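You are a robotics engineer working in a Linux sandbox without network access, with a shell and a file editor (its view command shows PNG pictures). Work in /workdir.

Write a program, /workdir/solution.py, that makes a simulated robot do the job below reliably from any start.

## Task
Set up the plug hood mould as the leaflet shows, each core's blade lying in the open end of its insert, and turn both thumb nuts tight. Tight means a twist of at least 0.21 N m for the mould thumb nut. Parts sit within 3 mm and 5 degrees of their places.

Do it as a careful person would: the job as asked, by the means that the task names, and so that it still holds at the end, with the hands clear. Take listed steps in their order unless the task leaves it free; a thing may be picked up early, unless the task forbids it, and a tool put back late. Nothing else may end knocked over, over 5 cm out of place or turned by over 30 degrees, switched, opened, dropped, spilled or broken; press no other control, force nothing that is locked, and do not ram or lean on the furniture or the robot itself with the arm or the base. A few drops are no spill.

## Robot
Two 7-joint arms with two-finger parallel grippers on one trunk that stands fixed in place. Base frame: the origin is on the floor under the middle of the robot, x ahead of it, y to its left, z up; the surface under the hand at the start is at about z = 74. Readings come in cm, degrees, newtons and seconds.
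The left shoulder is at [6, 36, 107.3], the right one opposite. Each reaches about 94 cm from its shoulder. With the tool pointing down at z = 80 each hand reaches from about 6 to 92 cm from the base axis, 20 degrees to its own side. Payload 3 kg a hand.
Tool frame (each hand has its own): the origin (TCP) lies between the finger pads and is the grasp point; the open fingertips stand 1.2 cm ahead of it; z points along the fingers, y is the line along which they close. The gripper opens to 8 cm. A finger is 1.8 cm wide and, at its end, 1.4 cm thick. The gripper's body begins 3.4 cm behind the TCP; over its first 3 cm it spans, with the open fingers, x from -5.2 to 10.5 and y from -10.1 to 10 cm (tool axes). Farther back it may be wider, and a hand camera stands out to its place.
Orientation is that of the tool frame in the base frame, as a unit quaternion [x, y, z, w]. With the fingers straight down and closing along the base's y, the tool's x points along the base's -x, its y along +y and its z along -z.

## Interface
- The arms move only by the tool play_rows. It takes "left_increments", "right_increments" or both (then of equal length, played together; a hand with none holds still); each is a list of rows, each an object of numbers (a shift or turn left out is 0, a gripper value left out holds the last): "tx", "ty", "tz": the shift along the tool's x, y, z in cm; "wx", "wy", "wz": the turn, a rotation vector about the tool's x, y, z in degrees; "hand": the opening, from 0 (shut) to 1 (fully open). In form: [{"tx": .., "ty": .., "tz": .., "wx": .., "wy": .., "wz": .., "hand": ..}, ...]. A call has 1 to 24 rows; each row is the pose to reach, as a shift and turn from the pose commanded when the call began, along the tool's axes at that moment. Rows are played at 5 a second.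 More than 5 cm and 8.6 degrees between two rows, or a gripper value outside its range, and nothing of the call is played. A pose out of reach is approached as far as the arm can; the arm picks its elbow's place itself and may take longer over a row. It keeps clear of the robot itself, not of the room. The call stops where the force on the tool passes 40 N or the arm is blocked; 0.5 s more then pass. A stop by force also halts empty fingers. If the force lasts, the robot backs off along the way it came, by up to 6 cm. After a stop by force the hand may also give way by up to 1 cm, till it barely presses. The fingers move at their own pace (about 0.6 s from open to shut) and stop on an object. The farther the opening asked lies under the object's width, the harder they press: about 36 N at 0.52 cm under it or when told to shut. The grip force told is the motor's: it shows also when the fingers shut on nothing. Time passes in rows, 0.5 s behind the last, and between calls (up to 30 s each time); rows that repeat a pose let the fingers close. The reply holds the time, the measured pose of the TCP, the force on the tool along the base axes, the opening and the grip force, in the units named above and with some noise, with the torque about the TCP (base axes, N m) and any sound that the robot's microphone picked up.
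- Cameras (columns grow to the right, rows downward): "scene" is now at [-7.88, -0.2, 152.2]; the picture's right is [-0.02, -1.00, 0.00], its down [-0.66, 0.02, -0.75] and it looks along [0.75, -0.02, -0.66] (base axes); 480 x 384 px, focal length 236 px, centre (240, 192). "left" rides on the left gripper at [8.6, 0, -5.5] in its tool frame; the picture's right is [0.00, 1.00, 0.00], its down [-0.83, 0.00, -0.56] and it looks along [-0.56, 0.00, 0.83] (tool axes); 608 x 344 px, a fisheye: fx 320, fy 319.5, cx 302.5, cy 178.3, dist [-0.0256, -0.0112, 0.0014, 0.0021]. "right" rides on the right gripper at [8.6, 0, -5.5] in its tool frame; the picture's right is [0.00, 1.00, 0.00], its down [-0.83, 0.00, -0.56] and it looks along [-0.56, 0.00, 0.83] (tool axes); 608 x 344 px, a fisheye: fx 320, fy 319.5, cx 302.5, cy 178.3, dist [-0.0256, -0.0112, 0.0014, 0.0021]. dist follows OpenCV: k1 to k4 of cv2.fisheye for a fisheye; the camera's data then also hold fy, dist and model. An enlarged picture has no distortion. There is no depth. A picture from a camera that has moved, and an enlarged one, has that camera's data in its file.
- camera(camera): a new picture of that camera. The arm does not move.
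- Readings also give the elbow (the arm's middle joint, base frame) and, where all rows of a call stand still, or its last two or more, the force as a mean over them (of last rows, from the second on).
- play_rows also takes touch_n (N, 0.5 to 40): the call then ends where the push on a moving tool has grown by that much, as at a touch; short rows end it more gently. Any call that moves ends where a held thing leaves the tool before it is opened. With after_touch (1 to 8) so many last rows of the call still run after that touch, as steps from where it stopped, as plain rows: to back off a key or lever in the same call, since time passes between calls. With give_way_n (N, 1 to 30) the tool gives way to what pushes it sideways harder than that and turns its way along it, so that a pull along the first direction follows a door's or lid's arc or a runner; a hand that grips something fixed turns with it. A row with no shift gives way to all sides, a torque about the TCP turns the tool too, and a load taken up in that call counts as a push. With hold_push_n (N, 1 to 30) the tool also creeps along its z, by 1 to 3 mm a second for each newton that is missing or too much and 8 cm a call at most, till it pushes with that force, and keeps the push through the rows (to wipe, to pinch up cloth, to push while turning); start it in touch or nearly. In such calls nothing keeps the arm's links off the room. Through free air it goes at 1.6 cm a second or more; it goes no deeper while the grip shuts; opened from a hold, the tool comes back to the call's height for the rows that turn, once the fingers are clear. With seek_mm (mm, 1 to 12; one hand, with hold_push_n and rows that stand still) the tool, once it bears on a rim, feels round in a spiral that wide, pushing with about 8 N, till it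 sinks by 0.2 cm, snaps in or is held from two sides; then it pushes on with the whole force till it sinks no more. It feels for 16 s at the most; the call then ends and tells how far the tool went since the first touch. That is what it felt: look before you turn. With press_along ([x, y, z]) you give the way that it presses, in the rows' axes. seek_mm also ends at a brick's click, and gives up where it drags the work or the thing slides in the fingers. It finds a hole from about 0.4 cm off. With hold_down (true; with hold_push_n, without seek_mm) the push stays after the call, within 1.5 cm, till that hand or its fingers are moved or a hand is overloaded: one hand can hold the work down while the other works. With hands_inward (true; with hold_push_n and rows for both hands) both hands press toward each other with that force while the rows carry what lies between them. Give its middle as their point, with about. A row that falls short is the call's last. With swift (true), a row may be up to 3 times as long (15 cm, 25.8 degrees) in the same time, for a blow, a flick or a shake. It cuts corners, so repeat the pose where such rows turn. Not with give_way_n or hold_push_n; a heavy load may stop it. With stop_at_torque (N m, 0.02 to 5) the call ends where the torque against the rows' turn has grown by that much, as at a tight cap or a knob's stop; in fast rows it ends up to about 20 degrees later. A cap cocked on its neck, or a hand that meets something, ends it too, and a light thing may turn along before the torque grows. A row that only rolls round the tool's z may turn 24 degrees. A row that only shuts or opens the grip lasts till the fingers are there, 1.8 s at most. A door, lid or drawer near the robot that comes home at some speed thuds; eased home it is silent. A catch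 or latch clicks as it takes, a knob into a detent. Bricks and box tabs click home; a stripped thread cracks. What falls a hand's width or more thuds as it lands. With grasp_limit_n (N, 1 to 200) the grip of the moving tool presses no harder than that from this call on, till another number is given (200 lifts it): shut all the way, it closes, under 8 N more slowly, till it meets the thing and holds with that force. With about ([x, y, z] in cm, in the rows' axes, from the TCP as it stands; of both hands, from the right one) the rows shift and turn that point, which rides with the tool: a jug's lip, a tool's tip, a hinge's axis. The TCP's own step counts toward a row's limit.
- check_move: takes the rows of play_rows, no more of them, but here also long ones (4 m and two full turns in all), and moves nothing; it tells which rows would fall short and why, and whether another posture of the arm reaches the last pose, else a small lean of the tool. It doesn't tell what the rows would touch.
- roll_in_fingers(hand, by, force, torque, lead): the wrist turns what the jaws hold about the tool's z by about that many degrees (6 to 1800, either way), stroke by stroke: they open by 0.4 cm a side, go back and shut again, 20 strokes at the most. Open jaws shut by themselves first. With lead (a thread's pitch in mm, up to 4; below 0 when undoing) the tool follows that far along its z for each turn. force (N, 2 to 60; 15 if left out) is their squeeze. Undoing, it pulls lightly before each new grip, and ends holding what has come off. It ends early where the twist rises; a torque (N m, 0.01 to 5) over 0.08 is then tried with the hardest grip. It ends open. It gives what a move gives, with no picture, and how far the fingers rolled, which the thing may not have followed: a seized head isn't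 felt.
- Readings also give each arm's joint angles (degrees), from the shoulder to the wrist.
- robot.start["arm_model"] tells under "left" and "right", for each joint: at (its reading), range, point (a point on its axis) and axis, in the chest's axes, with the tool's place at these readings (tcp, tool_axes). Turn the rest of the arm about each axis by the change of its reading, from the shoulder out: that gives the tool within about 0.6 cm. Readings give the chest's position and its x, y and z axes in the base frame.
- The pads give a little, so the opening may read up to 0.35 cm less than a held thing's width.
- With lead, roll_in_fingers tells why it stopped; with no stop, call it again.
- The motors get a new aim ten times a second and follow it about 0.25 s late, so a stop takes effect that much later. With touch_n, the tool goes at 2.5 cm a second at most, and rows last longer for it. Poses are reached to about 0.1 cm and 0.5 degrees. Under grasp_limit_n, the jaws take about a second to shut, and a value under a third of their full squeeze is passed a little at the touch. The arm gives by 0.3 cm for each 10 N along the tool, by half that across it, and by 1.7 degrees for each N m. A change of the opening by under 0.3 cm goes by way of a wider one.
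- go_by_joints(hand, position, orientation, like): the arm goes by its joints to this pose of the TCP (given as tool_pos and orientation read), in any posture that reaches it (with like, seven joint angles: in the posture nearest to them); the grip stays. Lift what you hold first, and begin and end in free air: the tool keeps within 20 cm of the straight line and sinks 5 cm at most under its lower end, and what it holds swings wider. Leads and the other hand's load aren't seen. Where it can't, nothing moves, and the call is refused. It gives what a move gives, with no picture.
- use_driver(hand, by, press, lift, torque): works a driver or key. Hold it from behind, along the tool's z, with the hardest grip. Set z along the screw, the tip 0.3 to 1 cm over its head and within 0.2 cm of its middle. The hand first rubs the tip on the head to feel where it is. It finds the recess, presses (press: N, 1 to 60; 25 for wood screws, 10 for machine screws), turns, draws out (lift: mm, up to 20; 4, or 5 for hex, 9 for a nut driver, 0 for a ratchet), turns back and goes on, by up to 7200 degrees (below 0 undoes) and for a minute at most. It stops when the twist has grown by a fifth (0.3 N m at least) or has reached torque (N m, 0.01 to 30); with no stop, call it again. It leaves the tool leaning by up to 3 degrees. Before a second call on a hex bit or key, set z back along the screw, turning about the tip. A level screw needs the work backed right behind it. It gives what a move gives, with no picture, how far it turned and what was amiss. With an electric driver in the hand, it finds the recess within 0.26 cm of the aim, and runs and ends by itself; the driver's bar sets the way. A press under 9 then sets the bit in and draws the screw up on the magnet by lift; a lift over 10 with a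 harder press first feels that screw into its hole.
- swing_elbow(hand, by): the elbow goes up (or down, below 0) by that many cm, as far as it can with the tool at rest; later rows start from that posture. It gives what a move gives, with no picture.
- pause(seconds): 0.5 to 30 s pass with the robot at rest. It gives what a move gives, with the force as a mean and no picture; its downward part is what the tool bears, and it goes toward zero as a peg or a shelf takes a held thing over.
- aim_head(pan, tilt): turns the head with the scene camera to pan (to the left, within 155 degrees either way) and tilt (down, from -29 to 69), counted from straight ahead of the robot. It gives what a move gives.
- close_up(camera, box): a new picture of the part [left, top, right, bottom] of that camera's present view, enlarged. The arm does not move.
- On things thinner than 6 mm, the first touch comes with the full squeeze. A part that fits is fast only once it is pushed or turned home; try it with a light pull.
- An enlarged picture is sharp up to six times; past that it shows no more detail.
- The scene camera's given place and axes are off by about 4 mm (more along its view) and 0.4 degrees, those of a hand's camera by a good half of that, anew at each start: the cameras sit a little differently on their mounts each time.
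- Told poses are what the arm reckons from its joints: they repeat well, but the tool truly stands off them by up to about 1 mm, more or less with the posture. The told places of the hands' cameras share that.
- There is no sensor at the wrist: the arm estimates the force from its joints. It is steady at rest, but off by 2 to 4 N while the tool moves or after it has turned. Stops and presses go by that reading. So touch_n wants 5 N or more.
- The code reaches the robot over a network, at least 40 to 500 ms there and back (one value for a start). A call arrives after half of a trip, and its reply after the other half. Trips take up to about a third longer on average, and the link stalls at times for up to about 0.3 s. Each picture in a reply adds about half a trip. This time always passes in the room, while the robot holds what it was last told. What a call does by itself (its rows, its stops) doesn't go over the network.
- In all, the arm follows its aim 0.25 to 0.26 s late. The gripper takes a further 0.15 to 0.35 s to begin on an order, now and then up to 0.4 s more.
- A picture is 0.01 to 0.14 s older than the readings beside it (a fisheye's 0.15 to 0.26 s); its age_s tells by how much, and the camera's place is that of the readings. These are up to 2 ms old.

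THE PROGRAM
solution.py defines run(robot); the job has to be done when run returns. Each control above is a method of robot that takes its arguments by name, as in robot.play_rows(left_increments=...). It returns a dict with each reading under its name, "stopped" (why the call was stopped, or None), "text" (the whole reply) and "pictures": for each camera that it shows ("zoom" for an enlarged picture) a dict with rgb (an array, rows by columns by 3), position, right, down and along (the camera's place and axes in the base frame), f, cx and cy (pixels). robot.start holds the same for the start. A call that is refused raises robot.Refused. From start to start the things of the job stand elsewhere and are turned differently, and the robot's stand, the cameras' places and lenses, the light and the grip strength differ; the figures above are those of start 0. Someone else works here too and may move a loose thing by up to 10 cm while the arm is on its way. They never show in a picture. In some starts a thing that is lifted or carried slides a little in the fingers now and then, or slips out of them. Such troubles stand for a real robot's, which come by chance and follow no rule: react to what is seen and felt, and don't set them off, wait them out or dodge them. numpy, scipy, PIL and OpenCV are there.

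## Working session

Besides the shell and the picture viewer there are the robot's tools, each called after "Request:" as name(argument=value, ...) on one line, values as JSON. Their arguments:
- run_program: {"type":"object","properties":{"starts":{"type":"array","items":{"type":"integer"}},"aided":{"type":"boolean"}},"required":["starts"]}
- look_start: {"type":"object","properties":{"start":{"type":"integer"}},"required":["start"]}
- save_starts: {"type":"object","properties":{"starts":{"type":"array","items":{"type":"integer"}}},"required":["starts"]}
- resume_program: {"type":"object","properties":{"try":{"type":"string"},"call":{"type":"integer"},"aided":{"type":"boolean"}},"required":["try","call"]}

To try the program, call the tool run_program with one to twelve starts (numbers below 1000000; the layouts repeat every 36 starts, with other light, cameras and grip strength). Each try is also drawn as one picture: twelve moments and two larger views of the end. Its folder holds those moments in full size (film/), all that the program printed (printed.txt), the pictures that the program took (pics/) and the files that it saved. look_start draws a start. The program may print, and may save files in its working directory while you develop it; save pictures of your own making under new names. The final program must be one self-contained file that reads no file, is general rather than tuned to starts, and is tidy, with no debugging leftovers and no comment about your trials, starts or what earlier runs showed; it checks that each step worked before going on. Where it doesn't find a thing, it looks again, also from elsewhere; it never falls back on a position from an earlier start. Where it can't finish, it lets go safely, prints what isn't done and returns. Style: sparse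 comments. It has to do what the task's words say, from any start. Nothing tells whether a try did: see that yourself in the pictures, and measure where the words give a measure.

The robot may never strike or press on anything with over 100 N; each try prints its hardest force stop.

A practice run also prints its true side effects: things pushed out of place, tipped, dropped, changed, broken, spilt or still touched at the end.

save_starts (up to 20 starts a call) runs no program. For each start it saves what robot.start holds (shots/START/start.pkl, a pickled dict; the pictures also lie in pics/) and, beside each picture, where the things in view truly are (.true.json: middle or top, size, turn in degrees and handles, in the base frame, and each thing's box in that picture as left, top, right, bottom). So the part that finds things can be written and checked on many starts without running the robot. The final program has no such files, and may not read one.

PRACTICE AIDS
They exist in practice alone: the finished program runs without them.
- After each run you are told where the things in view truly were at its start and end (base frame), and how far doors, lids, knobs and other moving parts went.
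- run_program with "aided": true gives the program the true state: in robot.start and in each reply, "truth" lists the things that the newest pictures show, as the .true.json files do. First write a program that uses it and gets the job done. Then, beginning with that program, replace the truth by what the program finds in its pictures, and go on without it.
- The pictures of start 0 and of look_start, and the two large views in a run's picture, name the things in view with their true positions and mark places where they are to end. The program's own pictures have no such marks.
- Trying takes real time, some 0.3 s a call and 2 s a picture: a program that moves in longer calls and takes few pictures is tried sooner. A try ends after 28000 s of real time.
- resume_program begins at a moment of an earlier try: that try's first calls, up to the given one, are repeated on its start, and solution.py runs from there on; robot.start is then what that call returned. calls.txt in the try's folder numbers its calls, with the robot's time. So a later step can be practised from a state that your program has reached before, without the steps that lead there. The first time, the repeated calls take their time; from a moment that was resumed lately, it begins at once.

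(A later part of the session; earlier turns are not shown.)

```bash
cd /workdir && wc -l src/*.py && ls tmp tools runs
```

```text
   90 src/a_head.py
  225 src/b_shape.py
  254 src/c_vision.py
   95 src/d_find.py
  188 src/e_arm.py
  274 src/f_plan.py
  211 src/g_job.py
  252 src/h_run.py
  149 src/z_dev.py
 1738 total
runs:
002_start0
004_start0
005_start0
006_start0
007_start0
008_start0
008_start1
008_start10
008_start11
008_start2
008_start3
008_start4
008_start5
008_start6
008_start7
008_start8
008_start9
009_start2
010_start10
011_start10
012_start10
013_start10
014_start35

tmp:
a.png
b.png
c.png
cam0.pkl
exp1.py
exp2.py
m1.py
m2.py
o0
o1
plan.txt
plan_all.py
rows.pkl
src_v1
t1.py
t2.py
t3.py
t4.py
t5.py
t6.py
t7.py
why.py

tools:
build.sh
bundle.py
layouts.py
lib.py
meas.py
mont.py
rep.py
```

```bash
cd /workdir && cat src/a_head.py src/b_shape.py src/c_vision.py
```

```text
"""Sets up the plug hood mould. Lengths are in cm, poses are 4x4 matrices in the base frame."""
import itertools
from collections import Counter, namedtuple

import cv2
import numpy as np
from scipy.optimize import least_squares
from scipy.spatial import ConvexHull
from scipy.spatial.transform import Rotation

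UP = np.array([0.0, 0.0, 1.0])
BENCH_HEIGHT = 74.0


class Setback(Exception):
    """A step did not work out."""


# ---------------------------------------------------------------- poses

def shift(x=0.0, y=0.0, z=0.0):
    pose = np.eye(4)
    pose[:3, 3] = x, y, z
    return pose


def turn(axis, degrees):
    c, s = np.cos(np.radians(degrees)), np.sin(np.radians(degrees))
    i, j = {"x": (1, 2), "y": (2, 0), "z": (0, 1)}[axis]
    pose = np.eye(4)
    pose[i, i], pose[i, j], pose[j, i], pose[j, j] = c, -s, s, c
    return pose


def twist(step):
    pose = shift(*step[:3])
    pose[:3, :3] = cv2.Rodrigues(np.array(step[3:], float))[0]
    return pose


def untwist(pose):
    return np.r_[pose[:3, 3], Rotation.from_matrix(pose[:3, :3]).as_rotvec()]


def inverse(pose):
    out = np.eye(4)
    out[:3, :3] = pose[:3, :3].T
    out[:3, 3] = -pose[:3, 3] @ pose[:3, :3]
    return out


def carry(pose, points):
    return np.asarray(points, float) @ pose[:3, :3].T + pose[:3, 3]


def heading(pose):
    return np.degrees(np.arctan2(pose[1, 0], pose[0, 0]))


def wrap(degrees):
    return (degrees + 180) % 360 - 180


def unit(vectors):
    return vectors / (np.linalg.norm(vectors, axis=-1, keepdims=True) + 1e-12)


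def angle_between(a, b):
    return np.degrees(np.arccos(np.clip(unit(a) @ unit(b), -1, 1)))


def separation(a, b):
    """The distance and the angle between two poses."""
    step = untwist(inverse(a) @ b)
    return np.linalg.norm(step[:3]), np.degrees(np.linalg.norm(step[3:]))


def swing(a, b):
    """The least rotation vector that turns direction a into b."""
    return unit(np.cross(a, b)) * np.radians(angle_between(a, b))


def about(point, motion):
    return shift(*point) @ motion @ shift(*-np.asarray(point))


def grid(*axes):
    return np.stack(np.meshgrid(*axes, indexing="ij"), -1).reshape(-1, len(axes)).astype(float)


# ---------------------------------------------------------------- shapes

class Shape:
    """Convex solids, and the edges of them that a camera may see."""

    def __init__(self, spacing=0.16):
        self.spacing = spacing
        self.solids, self.cones, self.sights = [], [], {}
        self.corners = self.points = self.tangents = self.skin = np.zeros((0, 3))
        self.fine = np.zeros(0, bool)

    def _add(self, points, tangents, fine):
        self.points = np.vstack([self.points, points])
        self.tangents = np.vstack([self.tangents, tangents])
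        self.fine = np.r_[self.fine, np.full(len(points), fine)]

    def _along(self, a, b):
        a, b = np.asarray(a, float), np.asarray(b, float)
        n = max(1, int(round(np.linalg.norm(b - a) / self.spacing)) - 1)
        return a + np.outer(np.arange(1, n + 1) / (n + 1), b - a), np.tile(unit(b - a), (n, 1))

    def line(self, *corners, fine=False):
        for a, b in zip(corners, corners[1:]):
            self._add(*self._along(a, b), fine)
        return self

    def frame(self, x0, x1, y0, y1, z, fine=False):
        return self.line((x0, y0, z), (x1, y0, z), (x1, y1, z), (x0, y1, z), (x0, y0, z), fine=fine)

    def ring(self, radius, z, at=(0, 0)):
        a = np.linspace(0, 2 * np.pi, max(12, int(2 * np.pi * radius / self.spacing)), endpoint=False)
        self._add(np.c_[at[0] + radius * np.cos(a), at[1] + radius * np.sin(a), z + 0 * a],
                  np.c_[-np.sin(a), np.cos(a), 0 * a], False)
        return self

    def solid(self, corners):
        corners = np.array(list(corners), float)
        planes = np.unique(ConvexHull(corners).equations.round(6), axis=0)
        self.solids.append((planes[:, :3], -planes[:, 3], corners.min(0), corners.max(0)))
        self.corners = np.vstack([self.corners, corners])
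        self.middle = (self.corners.min(0) + self.corners.max(0)) / 2
        self.radius = np.linalg.norm(self.corners - self.middle, axis=1).max()
        return self

    def box(self, x0, x1, y0, y1, z0, z1, edges=True, bevel=0.0):
        self.solid(itertools.product((x0, x1), (y0, y1), (z0, z1)))
        if edges:
            x0, y0, z0, x1, y1, z1 = x0 + bevel, y0 + bevel, z0 + bevel, x1 - bevel, y1 - bevel, z1 - bevel
            self.frame(x0, x1, y0, y1, z0).frame(x0, x1, y0, y1, z1)
            for x, y in itertools.product((x0, x1), (y0, y1)):
                self.line((x, y, z0), (x, y, z1))
        return self

    def cone(self, r0, r1, z0, z1, at=(0, 0), rims=(True, True)):
        a = np.linspace(0, 2 * np.pi, 20, endpoint=False)
        ends = (r0, z0), (r1, z1)
        self.solid(np.vstack([np.c_[at[0] + r * np.cos(a), at[1] + r * np.sin(a), z + 0 * a] for r, z in ends]))
        self.cones.append((r0, r1, z0, z1, at))
        for shown, (r, z) in zip(rims, ends):
            if shown:
                self.ring(r, z, at)
        return self

    def coloured(self, x0, x1, y0, y1, z0, z1):
        """Marks the region whose colour tells the kind."""
        self.skin = grid(np.linspace(x0, x1, 3), np.linspace(y0, y1, 3), np.linspace(z0, z1, 3))
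        return self

    def hides(self, points, eye, grow=-0.04):
        hidden = np.zeros(len(points), bool)
        for normals, offsets, _, _ in self.solids:
            rate = (eye - points) @ normals.T + 1e-12
            t = (offsets + grow - points @ normals.T) / rate
            hidden |= np.where(rate < 0, t, 0).max(1) < np.minimum(np.where(rate > 0, t, 1).min(1), 1)
        return hidden

    def gap(self, points, limit):
        """The least distance from the points, up to limit; below 0 inside."""
        for normals, offsets, low, high in self.solids:
            near = points[((points > low - limit) & (points < high + limit)).all(1)]
            if len(near):
                outside = np.linalg.norm(np.maximum(np.maximum(low - near, near - high), 0), axis=1)
                faces = (near @ normals.T - offsets).max(1)
                limit = min(limit, np.where(outside > 0, np.maximum(outside, faces), faces).min())
        return limit

    def outline(self, eye):
        """Edge points in sight from eye (shape frame), their tangents, and which of them are fine detail."""
        points, tangents = [self.points], [self.tangents]
        for r0, r1, z0, z1, at in self.cones:
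            dx, dy = eye[0] - at[0], eye[1] - at[1]
            ratio = (r0 + (r1 - r0) * (eye[2] - z0) / (z1 - z0)) / (np.hypot(dx, dy) + 1e-9)
            for side in (1, -1) if abs(ratio) < 1 else ():
                a = np.arctan2(dy, dx) + side * np.arccos(ratio)
                p, t = self._along(*[(at[0] + r * np.cos(a), at[1] + r * np.sin(a), z) for r, z in ((r0, z0), (r1, z1))])
                points.append(p)
                tangents.append(t)
        points, tangents = np.vstack(points), np.vstack(tangents)
        fine = np.r_[self.fine, np.zeros(len(points) - len(self.fine), bool)]
        keep = ~self.hides(points, eye) & (np.abs((unit(eye - points) * tangents).sum(1)) < 0.96)
        return points[keep], tangents[keep], fine[keep]

    def sketch(self, eye):
        """A thinned outline for searching, kept for like directions of view."""
        way = eye - self.middle
        key = (*np.round(6 * unit(way)).astype(int), np.linalg.norm(way) > 45)
        if key not in self.sights:
            points, tangents, fine = self.outline(eye)
            some = np.flatnonzero(~fine)
            some = some[np.linspace(0, len(some) - 1, min(len(some), int(36 + 8 * self.radius))).astype(int)]
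            self.sights[key] = points[some], tangents[some]
        return self.sights[key]


ROW_X, SOCKET_X, SLAB_TOP, FLOOR, SPACER_TOP, STUD_TOP = 1.3, -2.6, 2.37, 1.4, 3.77, 7.2
POCKET_Y, PIN_Y, STUD_Y, PLATE_TOP, THREAD_PITCH = (1.8, 5.4), 8.2, 10.8, 5.0, 0.125


def insert_shape(cavity, notch, floor):
    s = Shape().box(-2, 2, -1.2, 1.2, 0, floor, False).frame(-1.97, 1.97, -1.17, 1.17, 0.03)
    s.box(1, 2, -1.2, 1.2, 0, 1.83, False).box(-2, -1.6, -1.2, 1.2, 0, 1.73, False)
    for k in (-1, 1):
        s.box(-2, 2, k * cavity, k * 1.2, 0, 2, False).box(1, 2, k * 0.17, k * 1.2, 0, 2, False)
        s.line((-1.97, k * notch, 1.97), (-1.97, k * 1.17, 1.97), (1.97, k * 1.17, 1.97), (1.97, k * notch, 1.97))
        s.line((1.97, k * notch, 2), (1.97, k * 0.17, 2), (1, k * 0.17, 2), (1, k * cavity, 2), (-1.6, k * cavity, 2),
               (-1.6, k * notch, 2), (-2, k * notch, 2), fine=True)
        for x in (-1.97, 1.97):
            s.line((x, k * 1.17, 0), (x, k * 1.17, 2))
    s.frame(-1.6, 1, -cavity, cavity, floor, True).frame(-2, -1.6, -notch, notch, 1.73, True)
    return s.coloured(-1.5, 1.5, -0.8, 0.8, 1.5, 1.9)


def core_shape(blade):
    s = Shape().box(-0.8, 0.8, -0.8, 0.8, 0, 3.2, bevel=0.025).box(0.8, 4.4, -blade, blade, 1.75, 2.23, bevel=0.015)
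    return s.coloured(-0.45, 0.45, -0.45, 0.45, 0.8, 2.8)


def plate_shape():
    s = Shape(0.3).box(-2.2, 2.2, -12.5, 12.5, 0.4, 1.6, bevel=0.025).ring(0.74, 1.58)
    s.box(-2, 2, -6.6, 6.6, 0, 0.4, False)
    for k in (-1, 1):
        s.ring(0.67, 1.58, (0, k * PIN_Y)).ring(0.51, 1.58, (0, k * STUD_Y))
    return s.coloured(-1.5, 1.5, -10, 6, 1.5, 1.6)


def bolster_shape():
    s = Shape(0.3).box(-4.5, 4.5, -12.5, 12.5, 0, 2.4, bevel=0.025)
    for k in (-1, 1):
        for y in POCKET_Y:
            s.frame(ROW_X - 2.06, ROW_X + 2.06, k * y - 1.26, k * y + 1.26, SLAB_TOP)
            s.frame(SOCKET_X - 0.86, SOCKET_X + 0.86, k * y - 0.86, k * y + 0.86, SLAB_TOP)
        stud = ROW_X, k * STUD_Y
        s.ring(0.64, SLAB_TOP, (ROW_X, k * PIN_Y)).cone(1.1, 1.1, 2.4, SPACER_TOP, stud)
        s.cone(0.4, 0.4, SPACER_TOP, STUD_TOP - 0.05, stud, (False, False)).ring(0.31, STUD_TOP, stud)
    return s.coloured(-4.1, -3.8, -11, 11, 2.3, 2.4)


def rack_shape():
    s = Shape(0.5).box(-13, 13, -5.1, 5.1, 0, 3)
    s.cone(0.85, 0.85, 3, 13, (10, 0), (True, False)).cone(1.35, 1.35, 13, 24, (10, 0), (False, False))
    for y in (-2.8, 2.8):
        s.cone(1.05, 1.05, 3, 5.6, (-10, y)).cone(0.95, 0.95, 3, 7, (-4, y)).cone(0.6, 0.6, 3, 20, (2.5, y))
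    return s


SHAPES = {
    "brass insert": insert_shape(0.8, 0.63, 1.4),
    "copper insert": insert_shape(0.53, 0.4, 1.6),
    "wide core": core_shape(0.58),
    "slim core": core_shape(0.33),
    "guide pin": Shape().cone(0.6, 0.6, 0, 3.55, rims=(True, False)).cone(0.6, 0.39, 3.55, 4.2, rims=(False, True))
    .coloured(-0.2, 0.2, -0.2, 0.2, 1.5, 3.8),
    "top plate": plate_shape(),
    "sprue bush": Shape().cone(0.68, 0.68, 0, 1.1, rims=(True, False)).cone(1.39, 1.39, 1.1, 2.45)
    .ring(0.66, 2.5).ring(0.29, 2.5).coloured(-0.8, 0.8, -0.8, 0.8, 1.4, 2),
    "thumb nut": Shape().cone(0.79, 0.79, 0, 0.53, rims=(True, False)).cone(1.5, 1.5, 0.53, 1.57)
    .ring(0.46, 1.6).ring(0.46, 0).coloured(-0.85, 0.85, -0.85, 0.85, 1.2, 1.5),
    "bolster": bolster_shape(),
    "pin block": Shape(0.3).box(-5, 5, -3, 3, 0, 1.8).ring(0.7, 1.8, (2.8, 0)).ring(0.7, 1.8, (-2.8, 0)),
    "bush block": Shape(0.3).box(-2.5, 2.5, -2.5, 2.5, 0, 1.6).ring(0.75, 1.6),
    "rack": rack_shape(),
    "leaflet": Shape(0.6).solid((x, y, z) for x, z in ((0, 0), (14.9, 25.8), (15.5, 0)) for y in (-21, 21))
    .line((7, -21, 12.15), (0, -21, 0), (0, 21, 0), (7, 21, 12.15)),
}
PARTS = {"brass insert": 2, "copper insert": 2, "wide core": 2, "slim core": 2, "guide pin": 2, "top plate": 1,
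         "sprue bush": 1, "thumb nut": 2}
ROUND = ("guide pin", "sprue bush", "thumb nut")

# The ways in which each part can rest on a flat surface; upright comes first.
INSERT_RESTS = [("x", 0), ("x", 90), ("x", -90), ("x", 180), ("y", 90), ("y", -90)]
CORE_RESTS = [("x", 0), ("y", 26), ("x", 90), ("x", -90), ("y", -90), ("y", 180), ("y", 165)]
RESTS = {"brass insert": INSERT_RESTS, "copper insert": INSERT_RESTS, "wide core": CORE_RESTS, "slim core": CORE_RESTS,
         "guide pin": [("y", 0), ("y", 90)], "sprue bush": [("y", 0), ("y", 90), ("y", 57), ("y", 180)],
         "thumb nut": [("y", 0), ("y", 180), ("y", 90)], "top plate": [("y", 0), ("y", 90), ("y", -90), ("y", 180)]}
DECKS = {"bolster": 2.4, "top plate": 1.6, "pin block": 1.8, "bush block": 1.6, "rack": 3}  # tops that a part may land on


class Thing:
    def __init__(self, kind, pose, score=0.0):
        self.kind, self.pose, self.shape = kind, pose, SHAPES[kind]
        self.score, self.evidence, self.middle = score, 0.0, carry(pose, self.shape.middle)
        corners = carry(pose, self.shape.corners)
        self.low, self.high = corners.min(0), corners.max(0)

    @property
    def tilt(self):
        return angle_between(self.pose[:3, 2], UP)

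    def gap(self, points, limit):
        near = points[np.linalg.norm(points - self.middle, axis=1) < self.shape.radius + max(limit, 0)]
        return self.shape.gap(carry(inverse(self.pose), near), limit) if len(near) else limit

    def hides(self, points, eye, grow=0.05):
        back = inverse(self.pose)
        return self.shape.hides(carry(back, points), carry(back, eye), grow)


def resting(kind, attitude):
    """The pose with that attitude in which the thing's middle is over the origin and it rests on z = 0."""
    shape, pose = SHAPES[kind], attitude.copy()
    pose[:3, 3] = 0
    x, y, _ = carry(pose, shape.middle)
    return shift(-x, -y, -carry(pose, shape.corners)[:, 2].min()) @ pose


# ---------------------------------------------------------------- seeing

def told_pose(picture):
    u, _, vt = np.linalg.svd(np.stack([picture["right"], picture["down"], picture["along"]], 1))
    pose = shift(*picture["position"])
    pose[:3, :3] = u @ vt
    return pose


class View:
    """An undistorted picture. mend turns the camera's told pose into its true one."""

    def __init__(self, picture, mend=np.eye(4)):
        self.rgb = np.asarray(picture["rgb"], np.float32)
        self.tone = cv2.GaussianBlur(np.sqrt(self.rgb + 6), (0, 0), 0.8)
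        self.size = np.array(self.rgb.shape[1::-1])
        self.focal, self.centre = picture["f"], np.array([picture["cx"], picture["cy"]]) - 0.5
        self.told = told_pose(picture)
        self.pose = self.told @ mend
        self.reliefs = {}

    @property
    def eye(self):
        return self.pose[:3, 3]

    def pixels(self, local):
        return self.centre + self.focal * local[..., :2] / np.maximum(local[..., 2:], 0.5)

    def project(self, points):
        return self.pixels(carry(inverse(self.pose), points))

    def contains(self, pixels, border=3):
        return ((pixels > border) & (pixels < self.size - 1 - border)).all(-1)

    def scale(self, point):
        return self.focal / max((point - self.eye) @ self.pose[:3, 2], 3)

    def relief(self, shrink):
        """For each of eight directions, how plain an edge of that direction is near each pixel."""
        if shrink not in self.reliefs:
            tone = self.tone[:self.size[1] // shrink * shrink, :self.size[0] // shrink * shrink]
            tone = cv2.resize(tone, None, fx=1 / shrink, fy=1 / shrink, interpolation=cv2.INTER_AREA)
            gx, gy = cv2.Sobel(tone, -1, 1, 0) / 8, cv2.Sobel(tone, -1, 0, 1) / 8
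            xx, xy, yy = (gx * gx).sum(2), (gx * gy).sum(2), (gy * gy).sum(2)
            strength, direction = (xx + yy) / (xx + yy + 0.07), np.arctan2(2 * xy, xx - yy)
            maps = []
            for k in range(8):
                fitting = (255 * strength * np.maximum(np.cos(direction - k * np.pi / 4), 0) ** 2).astype(np.uint8)
                near = cv2.dilate(fitting, np.ones((3, 3), np.uint8))
                maps.append(np.maximum(near, cv2.dilate(near, np.ones((3, 3), np.uint8)) // 2))
                maps[-1][[0, -1]] = maps[-1][:, [0, -1]] = 50
            self.reliefs[shrink] = np.stack(maps)
        return self.reliefs[shrink]

    def slopes(self, pixels, normals, reach):
        """The edge strength along each normal, at half-pixel steps within reach."""
        steps = np.arange(-np.ceil(reach) - 1, np.ceil(reach) + 1.01, 0.5)
        profile = 0
        for side in (-1.5, 0, 1.5):
            at = (pixels + side * normals[:, ::-1] * (1, -1))[:, None] + steps[:, None] * normals[:, None]
            profile = profile + sample(self.tone, at) / 3
        return steps[1:-1], np.linalg.norm(profile[:, 2:] - profile[:, :-2], axis=2)

    def edges(self, pixels, normals, reach):
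        """The offset and strength of the likeliest edge along each normal."""
        steps, slope = self.slopes(pixels, normals, reach)
        inner = slope[:, 1:-1]
        peaks = np.where((inner >= slope[:, 2:]) & (inner > slope[:, :-2]), inner / (1 + inner / 2), 0)
        rows, best = np.arange(len(slope)), (peaks * np.exp(-(steps[1:-1] / reach) ** 2)).argmax(1)
        a, b, c = (slope[rows, best + k] for k in range(3))
        between = np.clip(0.25 * (a - c) / np.minimum(a - 2 * b + c, -1e-6), -0.5, 0.5)
        return steps[best + 1] + between, np.where(peaks[rows, best] > 0, b, 0)


def sample(image, at):
    return cv2.remap(image, at.astype(np.float32), None, cv2.INTER_LINEAR, borderMode=cv2.BORDER_REPLICATE)


def stitch(pictures):
    """One picture from overlapping enlargements by a camera at rest, their exposures evened out."""
    focal, (height, width) = pictures[0]["f"], pictures[0]["rgb"].shape[:2]
    starts = np.array([(-p["cx"] / p["f"], -p["cy"] / p["f"]) for p in pictures]) * focal
    corner = starts.min(0)
    size = (starts.max(0) - corner + (width, height)).astype(int)
    total, weight = np.zeros((size[1], size[0], 3), np.float32), np.zeros((size[1], size[0]), np.float32)
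    fade = np.outer(*[np.minimum(np.minimum(np.arange(n), np.arange(n)[::-1]) + 0.1, 16) for n in (height, width)])
    for picture, start in zip(pictures, starts):
        warp = np.c_[np.eye(2) * focal / picture["f"], start - corner]
        tile = cv2.warpAffine(np.asarray(picture["rgb"], np.float32), warp, tuple(size), flags=cv2.INTER_CUBIC,
                              borderMode=cv2.BORDER_REPLICATE)
        share = cv2.warpAffine(fade.astype(np.float32), warp, tuple(size))
        both = (share > 1) & (weight > 1)
        if both.any():
            tile *= (total[both] / weight[both, None]).mean(0) / tile[both].mean(0)
        total += tile * share[..., None]
        weight += share
    return dict(pictures[0], rgb=np.maximum(total / (weight[..., None] + 1e-6), 0), cx=-corner[0], cy=-corner[1])


def traced(view, shape, seen, blockers=()):
    """The visible edges of a shape whose pose in the camera frame is seen: points, pixels, normals, lengths, fine."""
    points, tangents, fine = shape.outline(inverse(seen)[:3, 3])
    pixels = view.pixels(carry(seen, points))
    keep = view.contains(pixels) & (carry(seen, points)[:, 2] > 2)
    placed = carry(view.pose @ seen, points)
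    for thing in blockers:
        keep[keep] = ~thing.hides(placed[keep], view.eye)
    points, tangents, pixels = points[keep], tangents[keep], pixels[keep]
    along = (view.pixels(carry(seen, points + 0.01 * tangents)) - pixels) / 0.01
    lengths = shape.spacing * np.linalg.norm(along, axis=1) * carry(seen, points)[:, 2] / view.focal
    return points, pixels, unit(along)[:, ::-1] * (1, -1), lengths, fine[keep]


def adjust(model, spread, reaches, start=None):
    """Fits edges. model(x) lists (view, shape, pose in the camera frame, blockers); spread is how far x may stray."""
    spread = np.asarray(spread, float)
    x = np.zeros(len(spread)) if start is None else np.array(start, float)
    for reach in reaches:
        matches = []
        for view, shape, seen, blockers in model(x):
            points, pixels, normals, _, _ = traced(view, shape, seen, blockers)
            if len(points) < 5:
                matches.append(None)
                continue
            scale = view.focal / carry(seen, points)[:, 2].mean()
            span = max(reach * scale, 1.5)
            offset, strength = view.edges(pixels, normals, span)
            trust = np.clip((strength - 0.1) / 0.3, 0, 1) / (1 + (offset / (0.4 * span)) ** 2)
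            weight = np.sqrt(trust * min(1, 3 * shape.radius / len(points))) / np.hypot(0.3, 0.015 * scale)
            matches.append((points, pixels + offset[:, None] * normals, normals * weight[:, None]))

        def misfit(y):
            return np.concatenate([((view.pixels(carry(seen, m[0])) - m[1]) * m[2]).sum(1)
                                   for (view, _, seen, _), m in zip(model(y), matches) if m] + [y / spread])

        now = misfit(x)
        slopes = np.stack([(misfit(x + 1e-4 * e) - now) / 1e-4 for e in np.eye(len(x))], 1)
        x = x - np.linalg.lstsq(slopes, now, rcond=None)[0]
    return x


def support(view, thing, blockers=()):
    """The share of the thing's outline that the picture shows, and the length of edges that the thing explains."""
    _, pixels, normals, lengths, fine = traced(view, thing.shape, inverse(view.pose) @ thing.pose, blockers)
    if len(pixels) < 12:
        return np.zeros(2)
    slack = max(0.9, 0.06 * view.scale(thing.middle))
    offset, strength = view.edges(pixels, normals, 1.5 * slack)
    at, along = pixels + offset[:, None] * normals, normals[:, ::-1] * (1, -1)
    across = np.linalg.norm(sample(view.tone, (at + along)[None]) - sample(view.tone, (at - along)[None]), axis=2)[0] / 2
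    shown = strength ** 2 / (strength ** 2 + 0.04 + 8 * across ** 2) * np.exp(-0.5 * (offset / slack) ** 2)
    weight = np.where(fine, 0.3, 1.0) * lengths
    return np.array([shown @ weight / (weight.sum() + 0.4), (shown - 0.22) @ lengths])


def colour(view, thing):
    """The thing's hue, its saturation, and its brightness against the surroundings."""
    rgb = np.median(sample(view.rgb, view.project(carry(thing.pose, thing.shape.skin))[None])[0], axis=0)
    a = np.linspace(0, 2 * np.pi, 24, endpoint=False)
    around = sample(view.rgb, view.project(thing.middle + 3.5 * np.c_[np.cos(a), np.sin(a), 0 * a])[None])[0]
    hue, saturation, value = cv2.cvtColor(rgb[None, None].astype(np.float32), cv2.COLOR_RGB2HSV)[0, 0]
    return hue, saturation, value / (np.median(around.max(1)) + 1)


def ramp(value, bad, good):
    return float(np.clip((value - bad) / (good - bad), 0, 1))


def colour_match(view, thing):
    if thing.kind not in PARTS:
        return 1.0
    hue, saturation, brightness = colour(view, thing)
    if thing.kind in ("brass insert", "thumb nut"):
        fit = ramp(hue, 24, 31) * ramp(hue, 80, 65) * max(ramp(saturation, 0.52, 0.64), ramp(hue, 42, 48))
    elif thing.kind == "copper insert":
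        fit = ramp(hue, 33, 27) * ramp(saturation, 0.35, 0.55)
    elif thing.kind in ("slim core", "sprue bush"):
        fit = ramp(brightness, 0.85, 0.5)
    else:
        fit = ramp(brightness, 0.25, 0.5) * ramp(saturation, 0.7, 0.56)
    return 0.4 + 0.6 * fit


def sweep(view, kind, poses, moves, step, count=1):
    """Tries every pose with every shift, step apart. Gives the few best as things."""
    shape = SHAPES[kind]
    middle = carry(poses[len(poses) // 2], shape.middle) - UP * max(shape.middle[2] - 2.2, 0)
    shrink = max(1, int(round(view.scale(middle) * step / 2.6)))
    maps = view.relief(shrink)
    _, height, width = maps.shape
    moves = moves[view.contains(view.project(middle + moves))]
    if not len(moves):
        return []
    slides = np.round((view.project(middle + moves) - view.project(middle)) / shrink).astype(np.int32)
    best, which = np.zeros(len(slides)), np.zeros(len(slides), int)
    for i, pose in enumerate(poses):
        seen = inverse(view.pose) @ pose
        points, tangents = shape.sketch(inverse(seen)[:3, 3])
        pixels = view.pixels(carry(seen, points))
        along = view.pixels(carry(seen, points + 0.01 * tangents)) - pixels
        layer = np.round(np.arctan2(-along[:, 0], along[:, 1]) * 8 / np.pi).astype(np.int32) % 8
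        u, v = np.round((pixels + 0.5) / shrink - 0.5).astype(np.int32).T
        index = np.clip(v[:, None] + slides[:, 1], 0, height - 1) * width + np.clip(u[:, None] + slides[:, 0], 0, width - 1)
        score = maps.take(index + (layer * height * width)[:, None]).sum(0, dtype=np.int32) / (255 * len(u))
        which[score > best] = i
        best = np.maximum(best, score)
    found = []
    while len(found) < count and best.max() > 0:
        i = best.argmax()
        found.append(Thing(kind, shift(*moves[i]) @ poses[which[i]], best[i]))
        best[np.linalg.norm(moves - moves[i], axis=1) < 0.8] = 0
    return found


def sweep_around(view, kind, attitudes, centre, span, step=0.25, count=1):
    ticks = np.arange(-round(span / step), round(span / step) + 1) * step
    return sweep(view, kind, [shift(*centre) @ attitude for attitude in attitudes], grid(ticks, ticks, [0]), step, count)


def attitudes_of(kind, rest=("x", 0)):
    base = turn(*rest)
    if kind in ROUND and abs(base[2, 2]) > 0.99:
        yaws = [0]
    elif kind in ("top plate", "bolster"):
        yaws = np.arange(-90, 90, 2)
    elif kind in RESTS:
        yaws = np.arange(0, 360, 7.5)
    else:
        yaws = np.arange(-6, 7, 2)
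    return [resting(kind, turn("z", yaw) @ base) for yaw in yaws]


def settle(views, thing, blockers=(), reaches=(0.35, 0.2, 0.12, 0.08), rise=0.02, lean=0.002):
    """Refines the pose of a thing at rest and scores it."""
    middle = thing.middle

    def moved(x):
        return about(middle, twist(x)) @ thing.pose

    blockers = [b for b in blockers if any(in_line(view.eye, thing, b) for view in views)]
    x = adjust(lambda x: [(view, thing.shape, inverse(view.pose) @ moved(x), blockers) for view in views],
               [0.5, 0.5, rise, lean, lean, 0.15], reaches)
    result = Thing(thing.kind, moved(x))
    result.score, result.evidence = np.mean([support(v, result, blockers) * colour_match(v, result) for v in views], 0)
    return result


def in_line(eye, thing, other):
    """Whether other may hide some of thing."""
    way = thing.middle - eye
    t = np.clip((other.middle - eye) @ way / (way @ way), 0, 1)
    return np.linalg.norm(eye + t * way - other.middle) < thing.shape.radius + other.shape.radius
```

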